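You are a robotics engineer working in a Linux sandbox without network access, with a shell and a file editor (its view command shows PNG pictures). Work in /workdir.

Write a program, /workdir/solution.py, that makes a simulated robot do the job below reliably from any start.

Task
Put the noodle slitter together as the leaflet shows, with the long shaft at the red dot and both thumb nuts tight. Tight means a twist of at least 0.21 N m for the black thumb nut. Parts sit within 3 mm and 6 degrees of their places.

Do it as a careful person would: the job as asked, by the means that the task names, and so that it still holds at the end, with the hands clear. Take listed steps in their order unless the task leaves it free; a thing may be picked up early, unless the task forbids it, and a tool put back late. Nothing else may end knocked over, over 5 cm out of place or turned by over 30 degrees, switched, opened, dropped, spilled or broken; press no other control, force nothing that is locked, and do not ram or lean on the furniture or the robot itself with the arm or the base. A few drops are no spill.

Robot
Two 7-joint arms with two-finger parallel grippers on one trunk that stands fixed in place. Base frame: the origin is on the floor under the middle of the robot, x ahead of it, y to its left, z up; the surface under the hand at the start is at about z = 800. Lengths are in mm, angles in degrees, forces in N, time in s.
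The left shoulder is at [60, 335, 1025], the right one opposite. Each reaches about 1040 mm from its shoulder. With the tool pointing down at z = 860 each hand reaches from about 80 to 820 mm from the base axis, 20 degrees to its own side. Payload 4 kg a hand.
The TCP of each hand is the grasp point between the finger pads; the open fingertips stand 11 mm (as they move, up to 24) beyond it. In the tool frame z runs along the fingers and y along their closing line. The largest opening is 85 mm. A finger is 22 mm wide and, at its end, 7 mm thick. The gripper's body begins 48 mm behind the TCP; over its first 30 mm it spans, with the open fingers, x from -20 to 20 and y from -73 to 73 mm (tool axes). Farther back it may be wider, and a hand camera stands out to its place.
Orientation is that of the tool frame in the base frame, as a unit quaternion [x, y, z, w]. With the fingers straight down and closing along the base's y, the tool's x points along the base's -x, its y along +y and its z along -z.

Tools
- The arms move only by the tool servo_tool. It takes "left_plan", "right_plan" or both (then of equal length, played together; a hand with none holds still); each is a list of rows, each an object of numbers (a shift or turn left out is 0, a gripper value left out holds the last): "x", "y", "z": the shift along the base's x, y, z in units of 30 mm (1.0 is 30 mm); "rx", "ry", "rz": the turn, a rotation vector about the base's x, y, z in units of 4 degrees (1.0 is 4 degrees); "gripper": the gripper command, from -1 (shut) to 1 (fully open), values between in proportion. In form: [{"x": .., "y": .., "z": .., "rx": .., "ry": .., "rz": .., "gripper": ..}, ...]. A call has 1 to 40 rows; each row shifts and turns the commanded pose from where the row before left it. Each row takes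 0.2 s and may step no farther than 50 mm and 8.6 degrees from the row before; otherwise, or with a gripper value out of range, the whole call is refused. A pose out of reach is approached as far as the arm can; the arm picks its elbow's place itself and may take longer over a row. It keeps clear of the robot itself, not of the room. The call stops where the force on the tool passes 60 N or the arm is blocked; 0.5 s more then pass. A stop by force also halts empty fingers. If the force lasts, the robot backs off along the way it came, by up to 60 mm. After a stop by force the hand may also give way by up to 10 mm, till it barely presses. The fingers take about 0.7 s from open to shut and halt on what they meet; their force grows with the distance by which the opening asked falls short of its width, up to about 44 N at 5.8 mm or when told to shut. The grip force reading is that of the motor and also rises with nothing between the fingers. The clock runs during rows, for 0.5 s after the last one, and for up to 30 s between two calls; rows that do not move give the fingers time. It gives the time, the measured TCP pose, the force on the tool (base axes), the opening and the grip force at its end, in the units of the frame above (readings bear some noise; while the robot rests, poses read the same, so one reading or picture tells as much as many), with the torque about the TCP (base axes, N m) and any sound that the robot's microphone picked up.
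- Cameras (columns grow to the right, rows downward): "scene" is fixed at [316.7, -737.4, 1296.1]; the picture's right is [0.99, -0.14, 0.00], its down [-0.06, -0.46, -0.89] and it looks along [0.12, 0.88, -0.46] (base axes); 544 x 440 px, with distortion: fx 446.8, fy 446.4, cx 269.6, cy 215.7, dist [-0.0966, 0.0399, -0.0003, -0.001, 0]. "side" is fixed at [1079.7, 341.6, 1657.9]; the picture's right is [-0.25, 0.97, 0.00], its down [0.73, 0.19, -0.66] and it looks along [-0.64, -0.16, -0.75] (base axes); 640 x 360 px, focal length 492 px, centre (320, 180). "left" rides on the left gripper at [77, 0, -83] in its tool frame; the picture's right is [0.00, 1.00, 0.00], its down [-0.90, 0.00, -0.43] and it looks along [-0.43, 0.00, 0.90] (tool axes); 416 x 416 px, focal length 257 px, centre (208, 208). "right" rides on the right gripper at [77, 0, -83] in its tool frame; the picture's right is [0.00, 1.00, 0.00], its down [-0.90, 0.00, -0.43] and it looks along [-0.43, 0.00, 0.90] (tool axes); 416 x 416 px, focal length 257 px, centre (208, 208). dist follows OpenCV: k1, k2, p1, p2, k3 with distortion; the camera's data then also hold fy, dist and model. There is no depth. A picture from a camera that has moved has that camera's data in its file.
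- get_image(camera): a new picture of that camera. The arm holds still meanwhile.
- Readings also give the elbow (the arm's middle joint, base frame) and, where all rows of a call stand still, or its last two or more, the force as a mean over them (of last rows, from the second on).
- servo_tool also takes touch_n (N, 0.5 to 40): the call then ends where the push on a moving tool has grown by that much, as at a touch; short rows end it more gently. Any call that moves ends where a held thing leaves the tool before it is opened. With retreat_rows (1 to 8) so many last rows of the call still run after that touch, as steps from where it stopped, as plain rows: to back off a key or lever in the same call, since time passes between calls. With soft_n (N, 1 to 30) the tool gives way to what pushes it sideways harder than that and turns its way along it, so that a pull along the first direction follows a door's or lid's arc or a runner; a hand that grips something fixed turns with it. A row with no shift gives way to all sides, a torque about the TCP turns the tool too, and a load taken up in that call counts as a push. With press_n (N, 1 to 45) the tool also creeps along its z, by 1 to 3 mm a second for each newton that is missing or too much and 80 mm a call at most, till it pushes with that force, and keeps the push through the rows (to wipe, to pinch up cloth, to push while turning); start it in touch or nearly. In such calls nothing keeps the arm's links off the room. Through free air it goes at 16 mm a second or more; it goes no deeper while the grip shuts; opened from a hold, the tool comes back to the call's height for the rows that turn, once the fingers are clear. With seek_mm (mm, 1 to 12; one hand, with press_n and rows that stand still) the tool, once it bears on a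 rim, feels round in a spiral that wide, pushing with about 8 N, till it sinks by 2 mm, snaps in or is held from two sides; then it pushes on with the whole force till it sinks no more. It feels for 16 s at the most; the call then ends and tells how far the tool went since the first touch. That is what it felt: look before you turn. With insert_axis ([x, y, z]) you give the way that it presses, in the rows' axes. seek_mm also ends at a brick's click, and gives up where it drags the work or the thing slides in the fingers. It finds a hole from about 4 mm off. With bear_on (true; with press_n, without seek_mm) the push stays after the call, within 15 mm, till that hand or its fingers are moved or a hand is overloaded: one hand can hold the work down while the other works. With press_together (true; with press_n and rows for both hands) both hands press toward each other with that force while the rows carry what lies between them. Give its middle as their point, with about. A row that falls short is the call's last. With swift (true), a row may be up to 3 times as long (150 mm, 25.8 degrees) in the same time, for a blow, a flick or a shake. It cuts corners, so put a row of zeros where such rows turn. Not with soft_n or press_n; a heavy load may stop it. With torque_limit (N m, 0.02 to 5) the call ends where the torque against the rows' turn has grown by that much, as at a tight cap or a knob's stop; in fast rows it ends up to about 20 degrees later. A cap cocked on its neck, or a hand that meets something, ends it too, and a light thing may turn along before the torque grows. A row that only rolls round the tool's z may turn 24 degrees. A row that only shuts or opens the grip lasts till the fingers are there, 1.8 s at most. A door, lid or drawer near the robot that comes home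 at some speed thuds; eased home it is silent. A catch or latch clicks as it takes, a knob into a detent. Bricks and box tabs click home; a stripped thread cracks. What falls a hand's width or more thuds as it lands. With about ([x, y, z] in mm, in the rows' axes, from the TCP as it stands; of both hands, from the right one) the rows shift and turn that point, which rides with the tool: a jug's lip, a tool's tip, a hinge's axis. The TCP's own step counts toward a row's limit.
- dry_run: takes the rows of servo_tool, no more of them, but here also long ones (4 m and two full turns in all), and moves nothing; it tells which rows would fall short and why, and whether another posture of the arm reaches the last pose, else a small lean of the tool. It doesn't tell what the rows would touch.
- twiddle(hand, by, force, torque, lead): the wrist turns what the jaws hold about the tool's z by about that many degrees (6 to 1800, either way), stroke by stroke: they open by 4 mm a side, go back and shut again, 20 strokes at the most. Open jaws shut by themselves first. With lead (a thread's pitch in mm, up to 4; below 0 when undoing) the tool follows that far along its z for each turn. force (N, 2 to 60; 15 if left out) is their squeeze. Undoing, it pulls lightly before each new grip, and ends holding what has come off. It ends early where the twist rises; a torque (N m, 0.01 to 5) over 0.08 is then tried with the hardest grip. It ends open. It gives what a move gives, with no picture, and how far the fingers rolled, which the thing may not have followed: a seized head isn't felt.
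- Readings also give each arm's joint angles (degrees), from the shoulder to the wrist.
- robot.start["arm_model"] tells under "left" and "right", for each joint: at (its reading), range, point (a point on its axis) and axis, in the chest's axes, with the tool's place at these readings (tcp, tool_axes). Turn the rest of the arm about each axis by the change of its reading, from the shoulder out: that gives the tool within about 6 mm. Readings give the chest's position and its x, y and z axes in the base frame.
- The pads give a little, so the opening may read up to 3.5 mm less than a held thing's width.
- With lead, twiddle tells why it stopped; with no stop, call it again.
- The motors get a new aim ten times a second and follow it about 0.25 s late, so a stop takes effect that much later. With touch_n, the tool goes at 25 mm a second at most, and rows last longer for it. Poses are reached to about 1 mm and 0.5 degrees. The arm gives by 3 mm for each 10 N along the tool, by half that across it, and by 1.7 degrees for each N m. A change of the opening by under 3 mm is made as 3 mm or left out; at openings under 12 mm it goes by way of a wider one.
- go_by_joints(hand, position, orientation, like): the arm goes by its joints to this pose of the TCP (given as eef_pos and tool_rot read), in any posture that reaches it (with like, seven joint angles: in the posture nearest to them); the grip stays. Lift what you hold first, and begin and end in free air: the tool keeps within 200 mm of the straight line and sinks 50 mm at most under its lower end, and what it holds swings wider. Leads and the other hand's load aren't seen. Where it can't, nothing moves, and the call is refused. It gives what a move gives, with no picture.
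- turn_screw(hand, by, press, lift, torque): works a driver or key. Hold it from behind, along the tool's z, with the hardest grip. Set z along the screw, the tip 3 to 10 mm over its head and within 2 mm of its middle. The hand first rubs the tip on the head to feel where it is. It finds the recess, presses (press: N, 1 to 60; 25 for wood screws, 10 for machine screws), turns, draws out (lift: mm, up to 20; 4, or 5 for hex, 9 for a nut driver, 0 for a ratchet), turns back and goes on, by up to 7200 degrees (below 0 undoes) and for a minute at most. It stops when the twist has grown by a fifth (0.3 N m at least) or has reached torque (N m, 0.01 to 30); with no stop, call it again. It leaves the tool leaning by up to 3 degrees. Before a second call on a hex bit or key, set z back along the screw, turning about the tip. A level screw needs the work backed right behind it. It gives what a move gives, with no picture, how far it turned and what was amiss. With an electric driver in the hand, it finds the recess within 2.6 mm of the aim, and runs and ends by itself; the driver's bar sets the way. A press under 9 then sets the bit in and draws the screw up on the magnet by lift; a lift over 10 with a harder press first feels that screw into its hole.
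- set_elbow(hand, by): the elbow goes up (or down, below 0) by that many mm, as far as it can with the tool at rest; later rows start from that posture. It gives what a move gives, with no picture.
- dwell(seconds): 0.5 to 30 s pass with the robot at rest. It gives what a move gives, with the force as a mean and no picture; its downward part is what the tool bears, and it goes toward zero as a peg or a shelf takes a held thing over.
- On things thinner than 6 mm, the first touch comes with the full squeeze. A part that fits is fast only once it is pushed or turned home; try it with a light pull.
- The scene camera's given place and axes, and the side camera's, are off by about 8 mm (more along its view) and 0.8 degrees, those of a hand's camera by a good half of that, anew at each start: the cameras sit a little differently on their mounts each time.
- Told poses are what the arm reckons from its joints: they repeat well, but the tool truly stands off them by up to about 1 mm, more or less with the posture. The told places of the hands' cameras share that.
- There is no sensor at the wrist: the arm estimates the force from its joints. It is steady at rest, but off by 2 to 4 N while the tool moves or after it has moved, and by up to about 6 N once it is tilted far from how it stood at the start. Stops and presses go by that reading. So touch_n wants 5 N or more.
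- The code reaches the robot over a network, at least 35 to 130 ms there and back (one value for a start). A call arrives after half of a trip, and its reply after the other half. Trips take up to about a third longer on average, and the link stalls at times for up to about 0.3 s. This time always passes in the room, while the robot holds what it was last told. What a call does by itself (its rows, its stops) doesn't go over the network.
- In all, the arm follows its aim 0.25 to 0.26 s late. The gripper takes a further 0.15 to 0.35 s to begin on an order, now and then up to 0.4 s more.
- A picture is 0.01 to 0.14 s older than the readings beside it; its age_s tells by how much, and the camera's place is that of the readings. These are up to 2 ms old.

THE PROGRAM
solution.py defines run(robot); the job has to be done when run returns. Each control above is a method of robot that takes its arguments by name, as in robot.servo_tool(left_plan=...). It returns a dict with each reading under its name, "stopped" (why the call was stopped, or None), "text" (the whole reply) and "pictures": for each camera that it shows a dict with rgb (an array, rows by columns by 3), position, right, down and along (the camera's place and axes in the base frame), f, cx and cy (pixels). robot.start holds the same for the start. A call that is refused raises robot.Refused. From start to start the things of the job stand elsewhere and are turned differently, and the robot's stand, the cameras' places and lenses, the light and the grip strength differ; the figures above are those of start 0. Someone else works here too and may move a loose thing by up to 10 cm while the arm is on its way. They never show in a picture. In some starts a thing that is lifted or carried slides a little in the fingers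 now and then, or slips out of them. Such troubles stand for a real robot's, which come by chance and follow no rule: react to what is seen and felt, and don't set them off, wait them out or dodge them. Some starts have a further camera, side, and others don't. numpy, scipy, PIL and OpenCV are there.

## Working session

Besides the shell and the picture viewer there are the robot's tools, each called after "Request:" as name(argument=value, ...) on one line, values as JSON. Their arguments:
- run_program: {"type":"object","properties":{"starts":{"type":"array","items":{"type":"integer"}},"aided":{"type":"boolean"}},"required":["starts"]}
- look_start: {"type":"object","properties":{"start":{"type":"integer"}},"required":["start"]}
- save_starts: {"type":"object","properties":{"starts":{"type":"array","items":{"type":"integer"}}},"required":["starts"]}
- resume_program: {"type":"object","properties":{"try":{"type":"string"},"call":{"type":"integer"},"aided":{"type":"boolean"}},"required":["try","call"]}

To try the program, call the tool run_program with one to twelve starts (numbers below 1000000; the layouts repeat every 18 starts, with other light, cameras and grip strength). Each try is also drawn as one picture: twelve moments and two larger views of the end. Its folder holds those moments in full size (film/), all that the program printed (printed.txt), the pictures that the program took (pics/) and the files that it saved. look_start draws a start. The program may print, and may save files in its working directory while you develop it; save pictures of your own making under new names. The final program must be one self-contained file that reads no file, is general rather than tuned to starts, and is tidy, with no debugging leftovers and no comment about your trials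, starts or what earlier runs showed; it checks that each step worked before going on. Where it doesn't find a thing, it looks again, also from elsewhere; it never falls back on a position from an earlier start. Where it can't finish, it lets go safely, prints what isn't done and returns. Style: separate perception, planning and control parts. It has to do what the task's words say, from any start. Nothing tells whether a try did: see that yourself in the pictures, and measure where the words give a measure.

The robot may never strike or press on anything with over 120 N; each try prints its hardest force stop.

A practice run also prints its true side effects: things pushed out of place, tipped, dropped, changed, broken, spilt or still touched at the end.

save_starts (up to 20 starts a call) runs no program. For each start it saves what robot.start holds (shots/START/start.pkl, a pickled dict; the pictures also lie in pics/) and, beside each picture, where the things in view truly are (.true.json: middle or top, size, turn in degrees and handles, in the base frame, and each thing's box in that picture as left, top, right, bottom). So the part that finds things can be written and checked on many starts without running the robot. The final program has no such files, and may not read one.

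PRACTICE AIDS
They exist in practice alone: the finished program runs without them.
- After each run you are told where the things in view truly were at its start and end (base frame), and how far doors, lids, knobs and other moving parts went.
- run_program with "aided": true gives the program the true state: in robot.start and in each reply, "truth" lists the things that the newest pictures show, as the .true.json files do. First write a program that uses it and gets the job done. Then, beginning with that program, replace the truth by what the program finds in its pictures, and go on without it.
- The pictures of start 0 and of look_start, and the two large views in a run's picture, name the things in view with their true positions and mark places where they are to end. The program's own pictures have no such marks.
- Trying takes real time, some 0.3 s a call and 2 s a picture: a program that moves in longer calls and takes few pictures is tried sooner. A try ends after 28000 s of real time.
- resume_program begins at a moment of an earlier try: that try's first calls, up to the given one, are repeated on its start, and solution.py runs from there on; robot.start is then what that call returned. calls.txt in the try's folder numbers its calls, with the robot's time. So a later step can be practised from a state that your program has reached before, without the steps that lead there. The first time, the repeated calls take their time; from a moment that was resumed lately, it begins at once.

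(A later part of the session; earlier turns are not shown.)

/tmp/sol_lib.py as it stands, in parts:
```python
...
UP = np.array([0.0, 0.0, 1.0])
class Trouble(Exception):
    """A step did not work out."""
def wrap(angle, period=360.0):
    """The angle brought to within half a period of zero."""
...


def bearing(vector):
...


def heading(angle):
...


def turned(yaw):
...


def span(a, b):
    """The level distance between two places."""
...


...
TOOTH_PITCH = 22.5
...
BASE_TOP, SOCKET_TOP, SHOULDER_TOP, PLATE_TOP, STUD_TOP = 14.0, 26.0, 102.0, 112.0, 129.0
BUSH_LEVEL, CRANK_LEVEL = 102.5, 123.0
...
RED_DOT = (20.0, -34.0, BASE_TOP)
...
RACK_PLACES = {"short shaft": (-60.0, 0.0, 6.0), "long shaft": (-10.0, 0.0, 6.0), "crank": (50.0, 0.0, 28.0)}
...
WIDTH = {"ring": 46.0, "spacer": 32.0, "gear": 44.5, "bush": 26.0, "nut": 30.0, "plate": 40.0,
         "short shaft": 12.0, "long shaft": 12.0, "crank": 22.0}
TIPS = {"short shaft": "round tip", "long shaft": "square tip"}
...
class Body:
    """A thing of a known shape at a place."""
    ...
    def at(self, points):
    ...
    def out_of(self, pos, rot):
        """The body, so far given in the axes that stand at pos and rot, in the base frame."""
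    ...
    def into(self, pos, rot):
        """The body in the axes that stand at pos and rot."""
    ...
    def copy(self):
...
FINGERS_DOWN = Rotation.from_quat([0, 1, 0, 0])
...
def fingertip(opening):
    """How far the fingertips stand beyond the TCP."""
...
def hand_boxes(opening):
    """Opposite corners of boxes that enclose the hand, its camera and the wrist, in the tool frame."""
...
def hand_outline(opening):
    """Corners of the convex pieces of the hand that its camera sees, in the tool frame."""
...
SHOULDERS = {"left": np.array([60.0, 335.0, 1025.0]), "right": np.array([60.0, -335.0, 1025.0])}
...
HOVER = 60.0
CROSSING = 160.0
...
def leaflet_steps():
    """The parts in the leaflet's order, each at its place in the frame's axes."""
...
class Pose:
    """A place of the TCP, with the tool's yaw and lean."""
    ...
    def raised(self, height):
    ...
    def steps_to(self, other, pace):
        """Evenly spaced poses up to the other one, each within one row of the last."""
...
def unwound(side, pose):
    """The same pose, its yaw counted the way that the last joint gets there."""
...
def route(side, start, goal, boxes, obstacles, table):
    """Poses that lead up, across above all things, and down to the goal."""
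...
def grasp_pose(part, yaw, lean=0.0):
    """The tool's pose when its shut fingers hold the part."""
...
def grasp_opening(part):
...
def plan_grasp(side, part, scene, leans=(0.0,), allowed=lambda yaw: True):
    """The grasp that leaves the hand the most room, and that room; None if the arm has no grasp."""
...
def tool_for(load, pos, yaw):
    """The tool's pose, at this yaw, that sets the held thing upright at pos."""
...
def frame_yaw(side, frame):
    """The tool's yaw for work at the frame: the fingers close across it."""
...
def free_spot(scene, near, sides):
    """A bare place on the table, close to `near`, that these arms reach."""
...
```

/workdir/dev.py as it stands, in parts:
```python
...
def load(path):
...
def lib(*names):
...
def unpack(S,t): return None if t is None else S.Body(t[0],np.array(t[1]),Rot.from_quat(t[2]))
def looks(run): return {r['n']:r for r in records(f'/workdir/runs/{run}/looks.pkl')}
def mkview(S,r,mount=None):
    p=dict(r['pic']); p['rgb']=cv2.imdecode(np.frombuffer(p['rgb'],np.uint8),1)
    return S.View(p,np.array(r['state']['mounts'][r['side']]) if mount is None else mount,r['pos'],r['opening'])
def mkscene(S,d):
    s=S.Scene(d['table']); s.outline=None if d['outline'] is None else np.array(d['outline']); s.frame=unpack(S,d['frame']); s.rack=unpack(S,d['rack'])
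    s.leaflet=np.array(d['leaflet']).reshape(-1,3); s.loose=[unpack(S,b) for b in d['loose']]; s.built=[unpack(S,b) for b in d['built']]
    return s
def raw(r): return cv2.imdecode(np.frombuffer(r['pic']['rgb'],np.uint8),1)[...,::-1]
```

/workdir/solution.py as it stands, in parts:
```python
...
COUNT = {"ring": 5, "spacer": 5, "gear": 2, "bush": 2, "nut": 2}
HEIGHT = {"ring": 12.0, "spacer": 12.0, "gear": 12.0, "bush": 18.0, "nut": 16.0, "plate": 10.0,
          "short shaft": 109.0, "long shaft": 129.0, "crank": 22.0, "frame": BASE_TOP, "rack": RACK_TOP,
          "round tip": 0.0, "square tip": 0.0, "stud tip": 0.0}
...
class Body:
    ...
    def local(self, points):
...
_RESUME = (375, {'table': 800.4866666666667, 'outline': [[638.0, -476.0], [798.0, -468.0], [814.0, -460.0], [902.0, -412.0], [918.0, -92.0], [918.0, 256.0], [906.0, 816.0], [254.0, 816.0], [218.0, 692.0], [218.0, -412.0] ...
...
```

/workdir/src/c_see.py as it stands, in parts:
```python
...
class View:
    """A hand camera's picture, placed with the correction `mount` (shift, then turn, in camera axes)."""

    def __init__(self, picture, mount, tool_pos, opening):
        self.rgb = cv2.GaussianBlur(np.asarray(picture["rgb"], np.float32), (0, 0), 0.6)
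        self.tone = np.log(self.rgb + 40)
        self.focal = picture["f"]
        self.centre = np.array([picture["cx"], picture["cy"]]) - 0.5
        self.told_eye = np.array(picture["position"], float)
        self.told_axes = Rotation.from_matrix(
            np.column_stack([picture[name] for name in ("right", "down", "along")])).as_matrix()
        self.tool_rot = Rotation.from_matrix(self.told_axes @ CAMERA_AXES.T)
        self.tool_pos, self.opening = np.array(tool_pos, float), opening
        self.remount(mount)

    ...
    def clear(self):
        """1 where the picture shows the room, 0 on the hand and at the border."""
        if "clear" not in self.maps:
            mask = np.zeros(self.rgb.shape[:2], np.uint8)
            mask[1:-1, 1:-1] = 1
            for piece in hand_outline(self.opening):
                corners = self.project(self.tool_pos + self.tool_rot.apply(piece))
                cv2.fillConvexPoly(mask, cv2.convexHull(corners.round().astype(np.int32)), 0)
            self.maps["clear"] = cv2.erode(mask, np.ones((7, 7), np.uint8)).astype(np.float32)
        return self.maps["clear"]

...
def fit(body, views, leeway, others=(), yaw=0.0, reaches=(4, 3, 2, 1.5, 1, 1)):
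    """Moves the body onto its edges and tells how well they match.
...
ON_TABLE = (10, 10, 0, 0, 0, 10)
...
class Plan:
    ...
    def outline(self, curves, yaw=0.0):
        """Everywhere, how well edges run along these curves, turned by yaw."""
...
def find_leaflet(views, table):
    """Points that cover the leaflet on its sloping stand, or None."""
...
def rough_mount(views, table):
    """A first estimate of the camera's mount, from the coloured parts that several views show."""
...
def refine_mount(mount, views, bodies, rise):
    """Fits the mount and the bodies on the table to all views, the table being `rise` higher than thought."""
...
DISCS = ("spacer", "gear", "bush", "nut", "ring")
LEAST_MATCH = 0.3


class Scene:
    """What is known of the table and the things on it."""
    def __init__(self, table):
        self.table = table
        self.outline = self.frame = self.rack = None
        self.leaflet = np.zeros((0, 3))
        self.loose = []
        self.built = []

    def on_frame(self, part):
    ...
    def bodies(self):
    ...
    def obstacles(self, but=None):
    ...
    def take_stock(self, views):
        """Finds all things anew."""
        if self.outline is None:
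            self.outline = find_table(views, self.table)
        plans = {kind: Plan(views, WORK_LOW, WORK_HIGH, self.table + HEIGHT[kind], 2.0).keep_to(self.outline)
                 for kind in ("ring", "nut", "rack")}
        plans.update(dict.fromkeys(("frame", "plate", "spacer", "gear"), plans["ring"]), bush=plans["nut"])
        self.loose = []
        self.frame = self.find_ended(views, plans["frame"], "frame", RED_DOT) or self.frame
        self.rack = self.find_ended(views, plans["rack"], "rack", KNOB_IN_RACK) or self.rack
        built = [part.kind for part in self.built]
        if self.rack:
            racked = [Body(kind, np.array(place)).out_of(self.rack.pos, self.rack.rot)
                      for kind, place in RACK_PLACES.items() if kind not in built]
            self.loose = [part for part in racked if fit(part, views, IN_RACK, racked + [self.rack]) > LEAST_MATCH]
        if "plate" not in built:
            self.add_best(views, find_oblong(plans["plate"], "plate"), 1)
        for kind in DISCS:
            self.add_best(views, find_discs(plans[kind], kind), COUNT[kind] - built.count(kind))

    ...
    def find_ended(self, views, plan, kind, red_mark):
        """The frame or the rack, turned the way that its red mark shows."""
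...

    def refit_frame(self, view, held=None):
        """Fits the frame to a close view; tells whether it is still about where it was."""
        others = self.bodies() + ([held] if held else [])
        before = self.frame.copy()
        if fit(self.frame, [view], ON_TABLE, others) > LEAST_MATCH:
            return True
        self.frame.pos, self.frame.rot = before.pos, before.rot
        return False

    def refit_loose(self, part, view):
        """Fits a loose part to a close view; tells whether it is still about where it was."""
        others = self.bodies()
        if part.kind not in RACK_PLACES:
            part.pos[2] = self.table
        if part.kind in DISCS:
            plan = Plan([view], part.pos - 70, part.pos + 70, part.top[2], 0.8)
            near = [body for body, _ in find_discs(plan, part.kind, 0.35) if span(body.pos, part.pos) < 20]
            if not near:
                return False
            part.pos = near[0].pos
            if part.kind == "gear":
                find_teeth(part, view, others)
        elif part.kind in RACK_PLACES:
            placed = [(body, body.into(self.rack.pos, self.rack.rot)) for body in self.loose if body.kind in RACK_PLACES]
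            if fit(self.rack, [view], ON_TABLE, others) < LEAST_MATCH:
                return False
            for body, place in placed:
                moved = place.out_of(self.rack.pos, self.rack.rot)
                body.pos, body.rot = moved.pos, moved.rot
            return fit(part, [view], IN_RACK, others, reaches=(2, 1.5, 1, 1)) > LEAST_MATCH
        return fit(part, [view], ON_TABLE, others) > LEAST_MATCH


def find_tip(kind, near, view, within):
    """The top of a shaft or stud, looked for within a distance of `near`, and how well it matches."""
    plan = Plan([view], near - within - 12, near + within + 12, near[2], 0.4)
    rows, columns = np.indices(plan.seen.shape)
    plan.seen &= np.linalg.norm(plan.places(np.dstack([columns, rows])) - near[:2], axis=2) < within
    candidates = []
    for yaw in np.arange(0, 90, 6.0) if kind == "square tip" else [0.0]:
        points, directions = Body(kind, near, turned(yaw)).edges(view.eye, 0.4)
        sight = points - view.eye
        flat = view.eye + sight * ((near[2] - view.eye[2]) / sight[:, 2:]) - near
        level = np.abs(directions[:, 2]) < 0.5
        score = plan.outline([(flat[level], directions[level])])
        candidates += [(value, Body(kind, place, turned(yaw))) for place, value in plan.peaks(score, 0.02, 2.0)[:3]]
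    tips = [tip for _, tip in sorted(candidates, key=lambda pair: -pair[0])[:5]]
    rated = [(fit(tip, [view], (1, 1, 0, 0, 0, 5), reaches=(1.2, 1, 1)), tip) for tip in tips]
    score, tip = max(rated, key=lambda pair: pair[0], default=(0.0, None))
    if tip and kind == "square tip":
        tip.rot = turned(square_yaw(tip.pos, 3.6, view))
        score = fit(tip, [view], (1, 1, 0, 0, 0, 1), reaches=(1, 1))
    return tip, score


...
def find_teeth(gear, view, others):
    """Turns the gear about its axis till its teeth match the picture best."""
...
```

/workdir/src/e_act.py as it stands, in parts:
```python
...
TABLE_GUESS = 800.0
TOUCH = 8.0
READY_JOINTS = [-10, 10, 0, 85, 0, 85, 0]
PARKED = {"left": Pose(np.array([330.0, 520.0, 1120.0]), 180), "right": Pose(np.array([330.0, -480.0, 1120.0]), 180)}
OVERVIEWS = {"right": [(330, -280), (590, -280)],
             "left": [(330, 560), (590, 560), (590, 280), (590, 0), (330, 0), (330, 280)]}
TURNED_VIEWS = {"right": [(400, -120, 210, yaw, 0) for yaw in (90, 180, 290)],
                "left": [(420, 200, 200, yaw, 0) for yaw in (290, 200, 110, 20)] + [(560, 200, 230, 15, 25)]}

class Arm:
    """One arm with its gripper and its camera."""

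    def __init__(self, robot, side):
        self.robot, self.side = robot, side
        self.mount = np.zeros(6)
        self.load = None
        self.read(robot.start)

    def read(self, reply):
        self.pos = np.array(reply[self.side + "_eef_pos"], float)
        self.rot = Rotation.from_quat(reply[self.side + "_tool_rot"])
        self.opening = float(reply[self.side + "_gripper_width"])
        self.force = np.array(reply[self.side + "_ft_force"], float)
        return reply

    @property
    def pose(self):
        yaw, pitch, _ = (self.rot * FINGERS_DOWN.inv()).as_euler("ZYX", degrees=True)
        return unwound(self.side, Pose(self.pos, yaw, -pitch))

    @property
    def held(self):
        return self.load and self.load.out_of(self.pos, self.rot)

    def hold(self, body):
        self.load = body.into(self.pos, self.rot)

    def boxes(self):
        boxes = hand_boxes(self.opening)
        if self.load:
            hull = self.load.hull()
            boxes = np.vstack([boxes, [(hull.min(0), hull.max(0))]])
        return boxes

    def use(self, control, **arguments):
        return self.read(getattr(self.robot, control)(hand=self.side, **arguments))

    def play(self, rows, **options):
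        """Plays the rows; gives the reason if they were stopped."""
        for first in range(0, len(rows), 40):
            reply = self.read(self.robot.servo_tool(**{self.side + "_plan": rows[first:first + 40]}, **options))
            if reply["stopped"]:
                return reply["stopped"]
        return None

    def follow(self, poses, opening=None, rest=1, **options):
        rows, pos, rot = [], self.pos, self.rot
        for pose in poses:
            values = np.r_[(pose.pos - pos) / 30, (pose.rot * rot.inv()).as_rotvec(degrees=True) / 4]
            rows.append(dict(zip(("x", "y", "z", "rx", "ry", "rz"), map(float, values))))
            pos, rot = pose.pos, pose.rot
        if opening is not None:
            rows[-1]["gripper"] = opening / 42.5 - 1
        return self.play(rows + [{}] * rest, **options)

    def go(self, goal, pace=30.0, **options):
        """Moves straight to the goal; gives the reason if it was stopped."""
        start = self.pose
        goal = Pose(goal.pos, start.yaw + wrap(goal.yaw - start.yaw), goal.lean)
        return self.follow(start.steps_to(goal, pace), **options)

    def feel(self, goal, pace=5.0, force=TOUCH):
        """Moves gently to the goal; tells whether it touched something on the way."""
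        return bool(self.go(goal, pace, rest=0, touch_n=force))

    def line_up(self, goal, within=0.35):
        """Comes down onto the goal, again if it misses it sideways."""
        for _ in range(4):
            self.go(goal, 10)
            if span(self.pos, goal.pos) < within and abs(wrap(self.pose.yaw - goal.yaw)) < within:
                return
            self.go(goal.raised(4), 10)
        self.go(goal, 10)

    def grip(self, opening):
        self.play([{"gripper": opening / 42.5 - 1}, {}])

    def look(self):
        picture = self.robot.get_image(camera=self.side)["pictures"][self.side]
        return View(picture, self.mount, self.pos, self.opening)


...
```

```bash
cd /workdir && python3 - <<'EOF'
import re
p='src/c_see.py'; s=open(p).read()
s=s.replace('''    """A hand camera's picture, placed with the correction `mount` (shift, then turn, in camera axes)."""

    def __init__(self, picture, mount, tool_pos, opening):
''','''    """A hand camera's picture, placed with the correction `mount` (shift, then turn, in camera axes).

    `hand` holds the corners of the convex pieces that ride with the tool and hide the room."""

    def __init__(self, picture, mount, tool_pos, hand):
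''')
s=s.replace("self.tool_pos, self.opening = np.array(tool_pos, float), opening","self.tool_pos, self.hand = np.array(tool_pos, float), hand")
s=s.replace("for piece in hand_outline(self.opening):","for piece in self.hand:")
s=s.replace('''        self.loose = []
        self.built = []
''','''        self.frame_yaws = []
        self.loose = []
        self.built = []
''')
s=s.replace('''        self.frame = self.find_ended(views, plans["frame"], "frame", RED_DOT) or self.frame
''','''        self.frame = self.find_ended(views, plans["frame"], "frame", RED_DOT) or self.frame
        if not self.frame:
            raise Trouble("the frame is not in sight")
        self.steady_frame()
''')
a=s.index('    def refit_frame('); b=s.index('    def refit_loose(')
s=s[:a]+'''    def steady_frame(self):
        """Gives the frame the median of its last measured yaws, as far as they agree with the newest."""
        yaw = self.frame.yaw
        self.frame_yaws = [old for old in self.frame_yaws[-8:] if abs(wrap(old - yaw)) < 1.5] + [yaw]
        self.frame.rot = turned(yaw + np.median(wrap(np.array(self.frame_yaws) - yaw)))

    def refit_frame(self, view, held=None):
        """Fits the frame to a close view; tells whether it is still about where it was."""
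        before = self.frame.copy()
        if fit(self.frame, [view], ON_TABLE, self.bodies() + ([held] if held else [])) < FRAME_MATCH:
            self.frame.pos, self.frame.rot = before.pos, before.rot
            return False
        if held and abs(wrap(self.frame.yaw - before.yaw)) < 2.5:
            self.frame.rot = before.rot
        else:
            self.steady_frame()
        return True

    def shows_built(self, place, view):
        """Whether the view shows a part sitting at this place on the frame."""
        part, others = self.on_frame(place), self.bodies()
        if part.kind == "gear":
            find_teeth(part, view, others)
        score = fit(part, [view], (1, 1, 2, 1, 1, 5), others)
        off = part.pos - self.on_frame(place).pos
        return score > SEATED_MATCH.get(part.kind, 0.5) and np.hypot(*off[:2]) < 4 and abs(off[2]) < 5

'''+s[b:]
s=s.replace('''LEAST_MATCH = 0.3
''','''LEAST_MATCH, FRAME_MATCH = 0.3, 0.42
SEATED_MATCH = {"gear": 0.33, "short shaft": 0.42, "long shaft": 0.42, "crank": 0.42}
''')
s=s.replace('''def find_tip(kind''','''def find_load(held, view, yaw):
    """How a thing sits in fingers that close across `yaw`; `held` is how it was taken up."""
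    if held.kind == "gear":
        find_teeth(held, view, [])
    spin = 3.0 if held.kind in ("gear", "crank") else 0.0
    firm, slid = held.copy(), held.copy()
    firm_match = fit(firm, [view], (0, 0.5, 0, 0, 0, spin), yaw=yaw)
    slid_match = fit(slid, [view], (2.0, 0.5, 2.0, 0.2, 2.0, spin), yaw=yaw, reaches=(8, 6, 4, 3, 2, 1.5, 1, 1))
    if max(firm_match, slid_match) < LEAST_MATCH:
        raise Trouble(f"the {held.kind} does not sit well in the fingers")
    shift = np.linalg.norm(slid.pos - firm.pos)
    return slid if shift > 2.0 and slid_match > firm_match + 0.1 else firm


def find_tip(kind''')
open(p,'w').write(s)

p='src/e_act.py'; s=open(p).read()
a=s.index('class Arm:')
s=s[:a]+'''class Arm:
    """One arm with its gripper and its camera; `load` is the thing that it holds, in the tool's axes."""

    def __init__(self, robot, side):
        self.robot, self.side = robot, side
        self.mount = np.zeros(6)
        self.load = None
        self.read(robot.start)

    def read(self, reply):
        self.pos = np.array(reply[self.side + "_eef_pos"], float)
        self.rot = Rotation.from_quat(reply[self.side + "_tool_rot"])
        self.opening = float(reply[self.side + "_gripper_width"])

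    @property
    def pose(self):
        yaw, pitch, _ = (self.rot * FINGERS_DOWN.inv()).as_euler("ZYX", degrees=True)
        return unwound(self.side, Pose(self.pos, yaw, -pitch))

    @property
    def held(self):
        return self.load and self.load.out_of(self.pos, self.rot)

    def hold(self, body):
        self.load = body.into(self.pos, self.rot)

    def boxes(self):
        boxes = hand_boxes(self.opening)
        if self.load:
            hull = self.load.hull()
            boxes = np.vstack([boxes, [(hull.min(0), hull.max(0))]])
        return boxes

    def call(self, control, **arguments):
        """Uses one of the robot's controls; gives the reason if it was stopped."""
        try:
            reply = getattr(self.robot, control)(**arguments)
        except self.robot.Refused as refusal:
            raise Trouble(f"the robot refused: {refusal}") from refusal
        self.read(reply)
        return reply["stopped"]

    def play(self, rows, **options):
        for first in range(0, len(rows), 40):
            stopped = self.call("servo_tool", **{self.side + "_plan": rows[first:first + 40]}, **options)
            self.check_load(settle=bool(stopped))
            if stopped:
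                return stopped
        return None

    def check_load(self, settle):
        if self.load and settle:
            self.call("dwell", seconds=0.5)
        if self.load and self.opening < WIDTH[self.load.kind] - 5:
            kind, self.load = self.load.kind, None
            raise Trouble(f"the {kind} slipped out of the fingers")

    def follow(self, poses, opening=None, rest=1, **options):
        rows, pos, rot = [], self.pos, self.rot
        for pose in poses:
            values = np.r_[(pose.pos - pos) / 30, (pose.rot * rot.inv()).as_rotvec(degrees=True) / 4]
            rows.append(dict(zip(("x", "y", "z", "rx", "ry", "rz"), map(float, values))))
            pos, rot = pose.pos, pose.rot
        if opening is not None:
            rows[-1]["gripper"] = opening / 42.5 - 1
        return self.play(rows + [{}] * rest, **options)

    def straight(self, goal, pace):
        start = self.pose
        return start.steps_to(Pose(goal.pos, start.yaw + wrap(goal.yaw - start.yaw), goal.lean), pace)

    def go(self, goal, pace=30.0):
        """Moves straight to the goal, through free air."""
        stopped = self.follow(self.straight(goal, pace))
        if stopped:
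            raise Trouble(f"the {self.side} arm was stopped: {stopped}")

    def feel(self, goal, pace=5.0, force=TOUCH):
        """Moves gently to the goal; tells whether it touched something on the way."""
        return bool(self.follow(self.straight(goal, pace), rest=0, touch_n=force))

    def line_up(self, goal, within):
        """Comes down onto the goal, again if it misses it sideways."""
        self.go(goal, 10)
        for _ in range(3):
            if span(self.pos, goal.pos) > within or abs(wrap(self.pose.yaw - goal.yaw)) > within:
                self.go(goal.raised(4), 10)
                self.go(goal, 10)

    def grip(self, opening):
        self.play([{"gripper": opening / 42.5 - 1}, {}])

    def release(self):
        self.load = None
        self.grip(min(self.opening + 16, 85))

    def rise(self, height):
        self.go(self.pose.raised(height))

    def look(self, past_load=False):
        picture = self.robot.get_image(camera=self.side)["pictures"][self.side]
        hand = hand_outline(self.opening) + ([self.load.hull()] if past_load and self.load else [])
        return View(picture, self.mount, self.pos, hand)


class Fitter:
    """Carries out the job: the left arm assembles, the right one fetches what lies too far away."""

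    def __init__(self, robot):
        self.arms = {side: Arm(robot, side) for side in ("right", "left")}
        self.arm = self.arms["left"]
        self.scene = Scene(TABLE_GUESS)
        self.steps = leaflet_steps()

    # ---- Getting about ----------------------------------------------------------------

    def travel(self, arm, goal, opening=None):
        for other in self.arms.values():
            if other is not arm:
                self.park(other)
        self.cross(arm, goal, opening)

    def park(self, arm):
        if span(arm.pos, PARKED[arm.side].pos) > 30 or arm.pos[2] < PARKED[arm.side].pos[2] - 30:
            self.cross(arm, PARKED[arm.side])

    def cross(self, arm, goal, opening=None):
        poses = route(arm.side, arm.pose, goal, arm.boxes(), self.scene.obstacles(), self.scene.table)
        stopped = arm.follow(poses, None if arm.load else opening, rest=2)
        if stopped:
            raise Trouble(f"the {arm.side} arm was stopped: {stopped}")

    # ---- Looking round ----------------------------------------------------------------

    def tour(self, arm, turned_views=False):
        stops = [(x, y, 300, 180, -25) for x, y in OVERVIEWS[arm.side]] + turned_views * TURNED_VIEWS[arm.side]
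        views = []
        for x, y, height, yaw, lean in stops:
            self.travel(arm, Pose(np.array([x, y, self.scene.table + height]), yaw, lean), 85)
            views.append(arm.look(past_load=True))
        return views

    def get_ready(self):
        """Brings the arms into a known posture, finds all things and calibrates the cameras on them."""
        scene = self.scene
        for side, arm in self.arms.items():
            arm.call("go_by_joints", hand=side, position=PARKED[side].pos.tolist(),
                     orientation=PARKED[side].rot.as_quat().tolist(), like=READY_JOINTS)
        views = {side: self.tour(arm, True) for side, arm in self.arms.items()}
        self.travel(self.arm, Pose(np.array([420.0, 200.0, scene.table + 230]), 180), 20)
        for side, arm in self.arms.items():
            arm.mount, scene.table = rough_mount(views[side], TABLE_GUESS)
        leaflet = find_leaflet(views["left"], scene.table)
        if leaflet is not None:
            scene.leaflet = leaflet
        scene.take_stock(views["left"] + views["right"])
        rise = self.feel_table() - scene.table
        self.arm.mount = refine_mount(self.arm.mount, views["left"], scene.bodies(), rise)
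        scene.table += rise
        scene.leaflet += rise * UP
        helper = self.arms["right"]
        helper.mount = refine_mount(helper.mount, views["right"], [body.copy() for body in scene.bodies()], 0.0)
        scene.take_stock(views["left"] + views["right"])

    def feel_table(self):
        arm = self.arm
        above = Pose(free_spot(self.scene, arm.pos, ["left"]) + (fingertip(20) + 30) * UP, 180)
        self.travel(arm, above)
        if not arm.feel(above.raised(-55), 2, 6):
            raise Trouble("the table is not where the pictures show it")
        height = arm.pos[2] - fingertip(arm.opening)
        arm.go(above)
        return height

    def survey(self, thorough):
        self.scene.take_stock([view for arm in self.arms.values() for view in self.tour(arm, thorough)])

    # ---- Picking up -------------------------------------------------------------------

    def pick(self, arm, part, grasp):
        scene = self.scene
        self.travel(arm, grasp.raised(HOVER), grasp_opening(part))
        skew = grasp.yaw - part.yaw
        if not scene.refit_loose(part, arm.look()):
            raise Trouble(f"the {part.kind} is not where it was")
        yaw = part.yaw + skew if part.kind in ("plate", "crank") else grasp.yaw
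        if part.kind == "gear":
            yaw += wrap(part.yaw + TOOTH_PITCH / 2 - yaw, TOOTH_PITCH)
        grasp = grasp_pose(part, yaw, grasp.lean)
        arm.go(grasp.raised(25))
        if arm.feel(grasp):
            raise Trouble(f"the fingers met something beside the {part.kind}")
        arm.grip(0)
        if abs(arm.opening + 1.5 - WIDTH[part.kind]) > 3.5:
            raise Trouble(f"the fingers missed the {part.kind}")
        if part.kind == "plate":
            part.rot = turned(arm.pose.yaw + wrap(part.yaw - arm.pose.yaw + 90, 360) // 180 * 180)
        arm.hold(part)
        arm.load.pos[1] = 0.0
        scene.loose.remove(part)
        arm.go(arm.pose.raised(30), 10)

    def set_down(self, arm, near):
        """Puts the load on a bare place that the left arm reaches."""
        spot = free_spot(self.scene, near, {arm.side, "left"})
        goal = tool_for(arm.load, spot, bearing(spot - SHOULDERS[arm.side]) + 180)
        self.travel(arm, goal.raised(20))
        arm.feel(goal.raised(-8), 3)
        body = arm.held
        arm.release()
        self.scene.loose.append(Body(body.kind, np.r_[body.pos[:2], self.scene.table], turned(body.yaw)))
        arm.rise(40)

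    def fetch(self, kind):
        """Takes a part of this kind into the left hand; the right arm or a leaning hand brings a far one nearer."""
        scene = self.scene
        parts = sorted((part for part in scene.loose if part.kind == kind),
                       key=lambda part: span(part.pos, scene.frame.pos))
        if not parts:
            raise Trouble(f"no {kind} is in sight")
        for part in parts:
            plan = plan_grasp("left", part, scene)
            if plan and plan[1] > 2:
                return self.pick(self.arm, part, plan[0])
        plans = [(plan, side) for side in (["left"] if kind in RACK_PLACES else self.arms)
                 if (plan := plan_grasp(side, parts[0], scene, (0, -8, -16, -24, 8, 16)))]
        if not plans:
            raise Trouble(f"the {kind} is out of reach")
        (grasp, _), side = max(plans, key=lambda entry: min(entry[0][1], 10) - abs(entry[0][0].lean) / 4)
        self.pick(self.arms[side], parts[0], grasp)
        if kind in RACK_PLACES:
            return None
        self.set_down(self.arms[side], parts[0].pos)
        part = scene.loose[-1]
        plan = plan_grasp("left", part, scene)
        if not plan:
            raise Trouble(f"the {kind} is out of reach")
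        return self.pick(self.arm, part, plan[0])

    # ---- Fitting parts ----------------------------------------------------------------

    def sight(self, place, level, ahead=0.0, aside=0.0, yaw=None):
        """Holds the load above its place, and measures both it and the frame in one picture."""
        arm, scene = self.arm, self.scene
        yaw = frame_yaw("left", scene.frame) if yaw is None else yaw
        above = scene.frame.at((*place.pos[:2], level)) + ahead * heading(yaw) + aside * heading(yaw + 90)
        self.travel(arm, tool_for(arm.load, above, yaw))
        view = arm.look()
        arm.hold(find_load(arm.held, view, arm.pose.yaw))
        if not scene.refit_frame(view, arm.held):
            raise Trouble("the frame is not where it was")
        return view

    def shaft_tip(self, place, view):
        """The top of the shaft that runs through this place; the shaft may lean in its socket."""
        shaft = next(part for part in self.scene.built if part.kind in TIPS and span(part.pos, place.pos) < 5)
        tip, score = find_tip(TIPS[shaft.kind], self.scene.on_frame(shaft).top, view, 8)
        if score < LEAST_MATCH:
            raise Trouble(f"the top of the {shaft.kind} is not to be seen")
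        return tip

    def over(self, point, yaw=None):
        return tool_for(self.arm.load, point, frame_yaw("left", self.scene.frame) if yaw is None else yaw)

    def yaw_for(self, yaw, period):
        """The tool's yaw that gives the load this yaw, up to its symmetry."""
        return self.arm.pose.yaw + wrap(yaw - self.arm.held.yaw, period)

    def enter(self, mouth, depth, gap=3.0, within=0.6):
        """Lines the load up a gap above the pose where it begins to go on, and lowers it, feeling for the way."""
        arm = self.arm
        arm.go(mouth.raised(max(arm.pos[2] - mouth.pos[2] - 5, gap + 7)))
        arm.line_up(mouth.raised(gap), within)
        if arm.feel(mouth.raised(-depth), 2, 6) and arm.pos[2] > mouth.pos[2] - 4:
            arm.play([{}] * 3, press_n=8, seek_mm=3)
            if arm.pos[2] > mouth.pos[2] - 4:
                raise Trouble(f"the {arm.load.kind} did not go on")

    def push_home(self, seat, pace=3.0):
        """Lowers the load till it bears, pushing harder if that is short of its seat."""
        arm = self.arm
        for force in (TOUCH, FIRM_PUSH):
            arm.feel(seat.raised(-4 - force / 4), pace, force)
            if arm.pos[2] < seat.pos[2] + 2:
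                return
        if arm.pos[2] > seat.pos[2] + 4:
            raise Trouble(f"the {arm.load.kind} stands {arm.pos[2] - seat.pos[2]:.0f} mm too high")

    def fit_shaft(self, place):
        self.sight(place, SOCKET_TOP + 20)
        seat = self.over(self.scene.frame.at(place.pos))
        self.enter(seat.raised(SOCKET_TOP - BASE_TOP), 7)
        self.push_home(seat)

    def fit_disc(self, place):
        arm, scene = self.arm, self.scene
        view = self.sight(place, CROSSING, ahead=30)
        tip = self.shaft_tip(place, view)
        yaw = None
        if place.kind == "gear" and scene.built[-1].kind == "gear":
            mate = scene.on_frame(scene.built[-1])
            find_teeth(mate, view, scene.bodies()[:-1] + [arm.held])
            fit(mate, [view], (1, 1, 1, 0, 0, 3), scene.bodies()[:-1] + [arm.held])
            yaw = self.yaw_for(2 * scene.frame.yaw - mate.yaw + TOOTH_PITCH / 2, TOOTH_PITCH)
        self.enter(self.over(tip.pos, yaw), 8)
        seat = self.over(scene.frame.at(place.pos), yaw)
        lowest = tip.pos[2] - PALM_ROOM
        if seat.pos[2] - 6 > lowest:
            self.push_home(seat, 5)
        else:
            arm.feel(seat.raised(lowest - seat.pos[2]))

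    def fit_plate(self, place):
        frame = self.scene.frame
        self.sight(place, CROSSING, aside=55)
        seat = self.over(frame.at(place.pos), self.yaw_for(frame.yaw, 180))
        self.enter(seat.raised(STUD_TOP - SHOULDER_TOP), 12, gap=18, within=0.35)
        self.push_home(seat)

    def fit_bush(self, place):
        view = self.sight(place, CROSSING, ahead=30)
        self.enter(self.over(self.shaft_tip(place, view).pos), 7)
        seat = self.over(self.scene.frame.at(place.pos))
        self.arm.feel(seat.raised(PLATE_TOP - BUSH_LEVEL + 2), 3)
        self.push_home(seat, 2)

    def fit_nut(self, place):
        arm, frame = self.arm, self.scene.frame
        view = self.sight(place, CROSSING, ahead=30)
        stud = frame.at((*place.pos[:2], STUD_TOP))
        tip, score = find_tip("stud tip", stud, view, 3)
        self.enter(self.over(tip.pos if score > LEAST_MATCH else stud), 15)
        arm.load = None
        for _ in range(6):
            stopped = arm.call("twiddle", hand=arm.side, by=1800, force=15, torque=NUT_TWIST, lead=NUT_LEAD)
            if stopped:
                break
        if "torque asked" not in (stopped or ""):
            raise Trouble(f"the nut did not get tight: {stopped}")

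    def fit_crank(self, place):
        arm, frame = self.arm, self.scene.frame
        goal = frame.yaw + place.yaw
        view = self.sight(place, CROSSING, ahead=30, yaw=self.yaw_for(goal, 360))
        tip = self.shaft_tip(place, view)
        yaw = self.yaw_for(goal + wrap(tip.yaw - goal, 90), 360)
        self.enter(self.over(tip.pos, yaw), 8)
        self.push_home(self.over(frame.at(place.pos), yaw))
        arm.go(self.over(np.r_[frame.at(place.pos)[:2], arm.held.pos[2] + 1], self.yaw_for(goal, 360)))

    def is_built(self, place):
        """Looks whether the part sits at its place, if need be from both sides."""
        arm, scene = self.arm, self.scene
        yaw = frame_yaw("left", scene.frame)
        for aside in (25, -25):
            self.travel(arm, Pose(scene.frame.at((*place.pos[:2], CROSSING + 25)) + aside * heading(yaw + 90), yaw), 85)
            view = arm.look()
            if scene.refit_frame(view, scene.on_frame(place)) and scene.shows_built(place, view):
                return True
        return False

    # ---- The job ----------------------------------------------------------------------

    def fit_part(self, place):
        ways = {"short shaft": self.fit_shaft, "long shaft": self.fit_shaft, "plate": self.fit_plate,
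                "bush": self.fit_bush, "nut": self.fit_nut, "crank": self.fit_crank}
        if not self.arm.load:
            self.fetch(place.kind)
        ways.get(place.kind, self.fit_disc)(place)
        self.arm.release()
        self.arm.rise(40)
        if not self.is_built(place):
            raise Trouble(f"the {place.kind} is not at its place")

    def recover(self, failures):
        """Frees the hands and finds all things anew; after a second failure the load is taken up afresh."""
        for arm in self.arms.values():
            if not arm.load:
                arm.release()
        self.survey(thorough=failures > 1)
        for arm in self.arms.values():
            if arm.load and arm.load.kind not in RACK_PLACES and (failures > 1 or arm is not self.arm):
                self.set_down(arm, arm.pos)

    def build(self, place):
        for failures in range(ATTEMPTS):
            try:
                if failures:
                    self.recover(failures)
                if not (failures and not self.arm.load and self.is_built(place)):
                    self.fit_part(place)
                self.scene.built.append(place)
                return
            except Trouble as trouble:
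                print(f"Trouble with the {place.kind}: {trouble}")
        raise Trouble(f"the {place.kind} could not be fitted")

    def assemble(self):
        for place in self.steps[len(self.scene.built):]:
            self.build(place)

    def withdraw(self):
        for arm in self.arms.values():
            if arm.load:
                self.set_down(arm, arm.pos)
            arm.release()
            self.park(arm)


def run(robot):
    fitter = Fitter(robot)
    for stage in ((fitter.get_ready, fitter.assemble), (fitter.withdraw,)):
        try:
            for work in stage:
                work()
        except Trouble as trouble:
            print("Stopped:", trouble)
    missing = [place.kind for place in fitter.steps[len(fitter.scene.built):]]
    print("Not fitted: " + ", ".join(missing) if missing else "The slitter is assembled.")
'''
s=s.replace('''TOUCH = 8.0
''','''TOUCH, FIRM_PUSH = 8.0, 30.0
PALM_ROOM = 43.0
NUT_LEAD, NUT_TWIST = 1.25, 0.35
ATTEMPTS = 5
''')
s=s.replace('''turned(arm.pose.yaw + wrap(part.yaw - arm.pose.yaw + 90, 360) // 180 * 180)''','''turned(part.yaw + wrap(arm.pose.yaw - part.yaw, 180))''')
open(p,'w').write(s)

p='dev.py'; s=open(p).read()
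s=s.replace("r['pos'],r['opening'])","r['pos'],r.get('hand') or S.hand_outline(r['opening']))")
s=s.replace("s.built=[unpack(S,b) for b in d['built']]","s.built=[unpack(S,b) for b in d['built']]")
open(p,'w').write(s)
EOF
grep -n "def refit_frame" -A14 src/c_see.py
```

```text
482:    def refit_frame(self, view, held=None):
483-        """Fits the frame to a close view; tells whether it is still about where it was."""
484-        before = self.frame.copy()
485-        if fit(self.frame, [view], ON_TABLE, self.bodies() + ([held] if held else [])) < FRAME_MATCH:
486-            self.frame.pos, self.frame.rot = before.pos, before.rot
487-            return False
488-        if held and abs(wrap(self.frame.yaw - before.yaw)) < 2.5:
489-            self.frame.rot = before.rot
490-        else:
491-            self.steady_frame()
492-        return True
493-
494-    def shows_built(self, place, view):
495-        """Whether the view shows a part sitting at this place on the frame."""
496-        part, others = self.on_frame(place), self.bodies()
```

```bash
cd /workdir && python3 - <<'EOF'
p='src/c_see.py'; s=open(p).read()
s=s.replace('''    def refit_frame(self, view, held=None):
        """Fits the frame to a close view; tells whether it is still about where it was."""
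        before = self.frame.copy()
        if fit(self.frame, [view], ON_TABLE, self.bodies() + ([held] if held else [])) < FRAME_MATCH:''','''    def refit_frame(self, view, in_front, keep_yaw=False):
        """Fits the frame to a close view, past a thing in front; tells whether it is still about where it was."""
        before = self.frame.copy()
        if fit(self.frame, [view], ON_TABLE, self.bodies() + [in_front]) < FRAME_MATCH:''')
s=s.replace("if held and abs(wrap(self.frame.yaw","if keep_yaw and abs(wrap(self.frame.yaw")
open(p,'w').write(s)
p='src/e_act.py'; s=open(p).read()
s=s.replace("scene.refit_frame(view, arm.held)","scene.refit_frame(view, arm.held, keep_yaw=True)")
open(p,'w').write(s)
EOF
cat > debug_tail.py <<'EOF'


# ---------------------------------------------------------------- DEV ONLY
import pickle, traceback, sys, builtins, time as _time
np.set_printoptions(precision=2, suppress=True, linewidth=200)
_D = {"n": 0, "fitter": None, "truth": None, "seeks": [], "said": []}
def _log(*a):
    with open("log.txt", "a") as fh: builtins.print(*a, file=fh)
def print(*a):
    _log(">>", *a); _D["said"].append(f"#{_D['n']} " + " ".join(map(str, a))[:110])
def _pack(b): return None if b is None else (b.kind, b.pos.tolist(), b.rot.as_quat().tolist())
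def _unpack(t): return None if t is None else Body(t[0], np.array(t[1]), Rotation.from_quat(t[2]))
def _state(f):
    s = f.scene
    return dict(table=s.table, outline=None if s.outline is None else s.outline.tolist(), frame=_pack(s.frame), rack=_pack(s.rack),
                leaflet=s.leaflet.round(1).tolist(), loose=[_pack(b) for b in s.loose], built=[_pack(b) for b in s.built], yaws=list(s.frame_yaws),
                mounts={k: a.mount.tolist() for k, a in f.arms.items()}, loads={k: _pack(a.load) for k, a in f.arms.items()})
def _restore(f, d):
    s = f.scene
    s.table, s.outline, s.frame, s.rack = d["table"], np.array(d["outline"]), _unpack(d["frame"]), _unpack(d["rack"])
    s.frame_yaws = d.get("yaws", [])
    s.leaflet = np.array(d["leaflet"]).reshape(-1, 3); s.loose = [_unpack(b) for b in d["loose"]]; s.built = f.steps[:len(d["built"])]
    for k, a in f.arms.items(): a.mount = np.array(d["mounts"][k]); a.load = _unpack(d["loads"][k])
def _short(t): return (t or "").replace('stopped in ', '').replace('the force on the tool changed by as much as was asked', 'TOUCH').split("; the commanded")[0]
class _Robot:
    def __init__(self, robot): self._r = robot; self.start = robot.start; self.Refused = robot.Refused
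    def __getattr__(self, name):
        def call(**k):
            r = getattr(self._r, name)(**k); _D["n"] += 1
            if "clock" in r: _D["clock"] = r["clock"]
            if name == "get_image": _D["truth"] = r.get("truth")
            opts = {a: b for a, b in k.items() if not a.endswith("_plan") and a not in ("position", "orientation", "like", "camera", "hand")}
            side = k.get("hand") or ("right" if "right_plan" in k else "left")
            extra = " | ".join(l for l in r["text"].split("\n") if l and not l.startswith(("left", "right", "chest", "clock", "stopped")))[:300] if name != "get_image" else ""
            if name not in ("get_image", "dwell") and (opts or r.get("stopped") or extra):
                went = [l[-22:] for l in r["text"].split("\n") if "went since" in l]
                _log(f"  #{_D['n']} {name} {opts} pos {r[side+'_eef_pos']} F {r[side+'_ft_force']} Tz {r[side+'_wrist_torque'][2]} w {r[side+'_gripper_width']} stop={_short(r.get('stopped'))} {went or ''} {extra}")
            elif name == "dwell" and extra: _log(f"  #{_D['n']} dwell {extra}")
            if "seek_mm" in k: _D["seeks"].append(len(_D["fitter"].scene.built))
            return r
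        return call
_NAMES = {"ring": "ring", "spacer": "spacer", "gear": "gear", "bush": "bush", "nut": "nut", "plate": "plate", "short shaft": "short", "long shaft": "long", "crank": "crank", "frame": "frame", "rack": "rack"}
def _true(body):
    T = _D["truth"]
    if isinstance(T, dict): T = T.get("things", [])
    T = [t for t in T or [] if _NAMES.get(body.kind, "?") in t["name"]]
    if not T: return ""
    c = body.at((0, 0, HEIGHT[body.kind] / 2)); t = min(T, key=lambda t: np.linalg.norm(np.array(t["centre"]) - c))
    return f" TRUE {t['centre']} foot {t['foot_top_z'][0]} yaw {t['yaw']} tilt {t['tilt']}"
_look = Arm.look
def _look2(self, *a, **k):
    v = _look(self, *a, **k); v.n = _D["n"]
    pic = dict(rgb=np.asarray(v.raw["rgb"]), **{k: v.raw[k] for k in ("position", "right", "down", "along", "f", "cx", "cy")})
    pic["rgb"] = cv2.imencode(".png", pic["rgb"])[1].tobytes()
    with open("looks.pkl", "ab") as fh:
        pickle.dump(dict(n=v.n, side=self.side, pic=pic, pos=self.pos, rot=self.rot.as_quat(), opening=self.opening, hand=v.hand, truth=_D["truth"], state=_state(_D["fitter"]), why=sys._getframe(1).f_code.co_name), fh)
    return v
Arm.look = _look2
_vinit = View.__init__
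def _vinit2(self, picture, *a): self.raw = picture; _vinit(self, picture, *a)
View.__init__ = _vinit2
_fit = fit
def fit(body, views, leeway, others=(), **k):
    b0 = body.copy(); m = _fit(body, views, leeway, others, **k)
    why = sys._getframe(1).f_code.co_name
    if len(views) == 1 and why not in ("rating", "<lambda>", "<listcomp>", "<genexpr>", "find_tip"):
        _log(f"  fit#{views[0].n} {why} {body.kind} m={m:.2f} pos {body.pos} d {body.pos-b0.pos} yaw {body.yaw:.1f} ({wrap(body.yaw-b0.yaw):+.1f}) tilt {body.tilt:.1f}{_true(body)}")
        with open("fits.pkl", "ab") as fh: pickle.dump(dict(n=views[0].n, why=why, before=_pack(b0), after=_pack(body), m=m, others=[_pack(o) for o in others if o is not body]), fh)
    return m
_ftip = find_tip
def find_tip(kind, near, view, *a, **k):
    tip, m = _ftip(kind, near, view, *a, **k)
    if tip:
        _log(f"  tip#{view.n} {kind} m={m:.2f} off {_D['fitter'].scene.frame.rot.inv().apply(tip.pos-near)} yaw {tip.yaw:.1f}")
        with open("fits.pkl", "ab") as fh: pickle.dump(dict(n=view.n, why="tip", before=_pack(tip), after=_pack(tip), m=m, others=[]), fh)
    return tip, m
_grip = Arm.grip
def _grip2(self, opening):
    _grip(self, opening); _log(f"  #{_D['n']} grip {opening:.0f} -> {self.opening} pos {self.pos}" + (f" load underside {self.held.pos[2] - _D['fitter'].scene.table:.1f}" if self.load else ""))
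Arm.grip = _grip2
_rel = Arm.release
def _rel2(self):
    if self.load: _log(f"  release {self.load.kind} at {_D['fitter'].scene.frame.local(self.held.pos)}")
    _rel(self)
Arm.release = _rel2
_line = Arm.line_up
def _line2(self, goal, *a, **k):
    n = _D["n"]; _line(self, goal, *a, **k); _log(f"  #{_D['n']} line_up in {_D['n']-n}: err {self.pos-goal.pos} yaw {wrap(self.pose.yaw-goal.yaw):.2f} lean {goal.lean:.1f}")
Arm.line_up = _line2
def _mark(name):
    orig = getattr(Fitter, name)
    def wrapped(self, *a, **k):
        _log(f"== call {_D['n']} t={_D.get('clock')} step {len(self.scene.built)} {name} {getattr(a[0], 'kind', a[0]) if a else ''}")
        with open("states.pkl", "ab") as fh: pickle.dump((_D["n"], _state(self)), fh)
        return orig(self, *a, **k)
    setattr(Fitter, name, wrapped)
_mark("build"); _mark("recover")
_stock = Scene.take_stock
def _stock2(self, views, *a, **k):
    _stock(self, views, *a, **k)
    kinds = [b.kind for b in self.loose + self.built]
    lack = {k: n - kinds.count(k) for k, n in {**COUNT, "plate": 1, "crank": 1, "short shaft": 1, "long shaft": 1}.items() if n != kinds.count(k)}
    _log("  stock", f"table {self.table:.1f}", self.frame and (self.frame.pos, round(self.frame.yaw, 1)), self.rack and (self.rack.pos, round(self.rack.yaw, 1)), len(self.loose), "built", len(self.built), "lack", lack)
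Scene.take_stock = _stock2
_finit = Fitter.__init__
def _finit2(self, robot):
    _finit(self, robot); _D["fitter"] = self
    if _RESUME:
        _D["n"] = _RESUME[0]; _restore(self, _RESUME[1]); self.get_ready = lambda: None
Fitter.__init__ = _finit2
_run = run
def run(robot):
    try: _run(_Robot(robot))
    except Exception: _log(traceback.format_exc()); _D["said"].append(traceback.format_exc()[-500:])
    builtins.print("\n".join(_D["said"][-8:]))
    builtins.print("END calls", _D["n"], "t", _D.get("clock"), "seeks", _D["seeks"])
    _log("END calls", _D["n"], "t", _D.get("clock"), "seeks", _D["seeks"])
EOF
python3 build.py dev && python3 -m pyflakes solution.py 2>&1 | head; cat > t6.py <<'EOF'
from dev import *
import sys
S=lib()
for run in sys.argv[1:]:
    L=looks(run)
    for n,r in L.items():
        if r['why']=='sight':
            v=mkview(S,r); rot=Rot.from_quat(r['rot'])
            b=unpack(S,r['state']['loads']['left']).out_of(r['pos'],rot); yaw=S.bearing(rot.apply([-1,0,0]))
            l0=b.into(r['pos'],rot); ms=[]
            f=S.fit
            def g(body,*a,**k):
                m=f(body,*a,**k); ms.append((round(m,2),(body.into(r['pos'],rot).pos-l0.pos).round(1).tolist(),round(body.tilt,1))); return m
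            S.fit=g; l=S.find_load(b,v,yaw).into(r['pos'],rot); S.fit=f
            print(n,b.kind,ms[-2:],l.pos-l0.pos)
EOF
python3 t6.py 008_start3 010_start3
```

```text
python3.13: No module named pyflakes
47 short shaft [(0.68, [-0.0, -0.8, 0.0], 0.9), (0.7, [-1.4, -0.8, -0.2], 1.5)] [-0.   -0.76  0.01]
65 long shaft [(0.59, [-0.0, 0.1, 0.0], 0.5), (0.5, [-23.3, 1.6, -0.5], 9.8)] [-0.    0.13  0.  ]
83 ring [(0.46, [0.0, 0.7, -0.0], 0.2), (0.66, [0.4, 0.5, 0.0], 0.8)] [ 0.    0.71 -0.  ]
98 spacer [(0.47, [-0.0, -0.2, -0.0], 0.1), (0.7, [-1.1, -0.3, 0.5], 1.2)] [-0.   -0.25 -0.  ]
117 ring [(0.49, [0.0, -0.1, 0.0], 0.4), (0.66, [-0.2, 0.0, -0.5], 0.8)] [ 0.   -0.09  0.  ]
132 spacer [(0.38, [-0.0, -0.1, 0.0], 0.3), (0.66, [-1.3, -0.1, 0.6], 0.5)] [-0.   -0.12  0.  ]
147 ring [(0.35, [-0.0, -0.1, -0.0], 0.2), (0.66, [-0.8, -0.0, -0.1], 0.4)] [-0.   -0.12 -0.  ]
170 spacer [(0.61, [-0.0, 0.0, -0.0], 0.7), (0.7, [-0.8, 0.0, 0.6], 1.2)] [-0.    0.03 -0.  ]
193 ring [(0.66, [-0.0, 0.2, -0.0], 0.3), (0.69, [0.2, 0.2, -0.1], 0.2)] [-0.    0.21 -0.  ]
208 spacer [(0.28, [-0.0, -0.2, -0.0], 0.2), (0.7, [-1.3, -0.1, 0.2], 0.5)] [-0.   -0.16 -0.  ]
223 ring [(0.63, [-0.0, -0.2, -0.0], 0.0), (0.64, [0.0, -0.2, -0.1], 0.6)] [-0.   -0.24 -0.  ]
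238 spacer [(0.64, [0.0, 0.0, -0.0], 0.4), (0.7, [-0.5, 0.0, 0.3], 0.7)] [ 0.    0.02 -0.  ]
253 gear [(0.33, [-0.0, 0.0, -0.0], 0.7), (0.79, [-0.0, 0.0, -1.3], 1.2)] [-0.    0.03 -0.  ]
268 gear [(0.61, [0.0, 0.2, 0.0], 0.4), (0.8, [0.5, 0.3, -1.2], 1.2)] [0.   0.23 0.  ]
283 plate [(0.64, [0.0, 0.1, -0.0], 0.2), (0.69, [0.3, 0.1, -0.7], 0.3)] [ 0.    0.13 -0.  ]
308 bush [(0.72, [0.0, 0.2, -0.0], 0.3), (0.78, [-0.8, 0.2, 0.4], 1.7)] [ 0.    0.21 -0.  ]
325 bush [(0.7, [0.0, -0.2, -0.0], 0.4), (0.75, [-0.2, -0.1, -0.5], 1.7)] [ 0.   -0.17 -0.  ]
348 nut [(0.77, [0.0, -0.1, -0.0], 0.2), (0.85, [-1.0, -0.2, 0.8], 0.6)] [ 0.   -0.11 -0.  ]
373 nut [(0.57, [-0.0, -0.0, -0.0], 0.3), (0.75, [-0.9, -0.1, 0.4], 0.4)] [-0.   -0.04 -0.  ]
391 crank [(0.43, [-0.0, -0.5, 0.0], 0.2), (0.81, [-1.1, 0.0, -1.0], 0.6)] [-0.   -0.45  0.  ]
```

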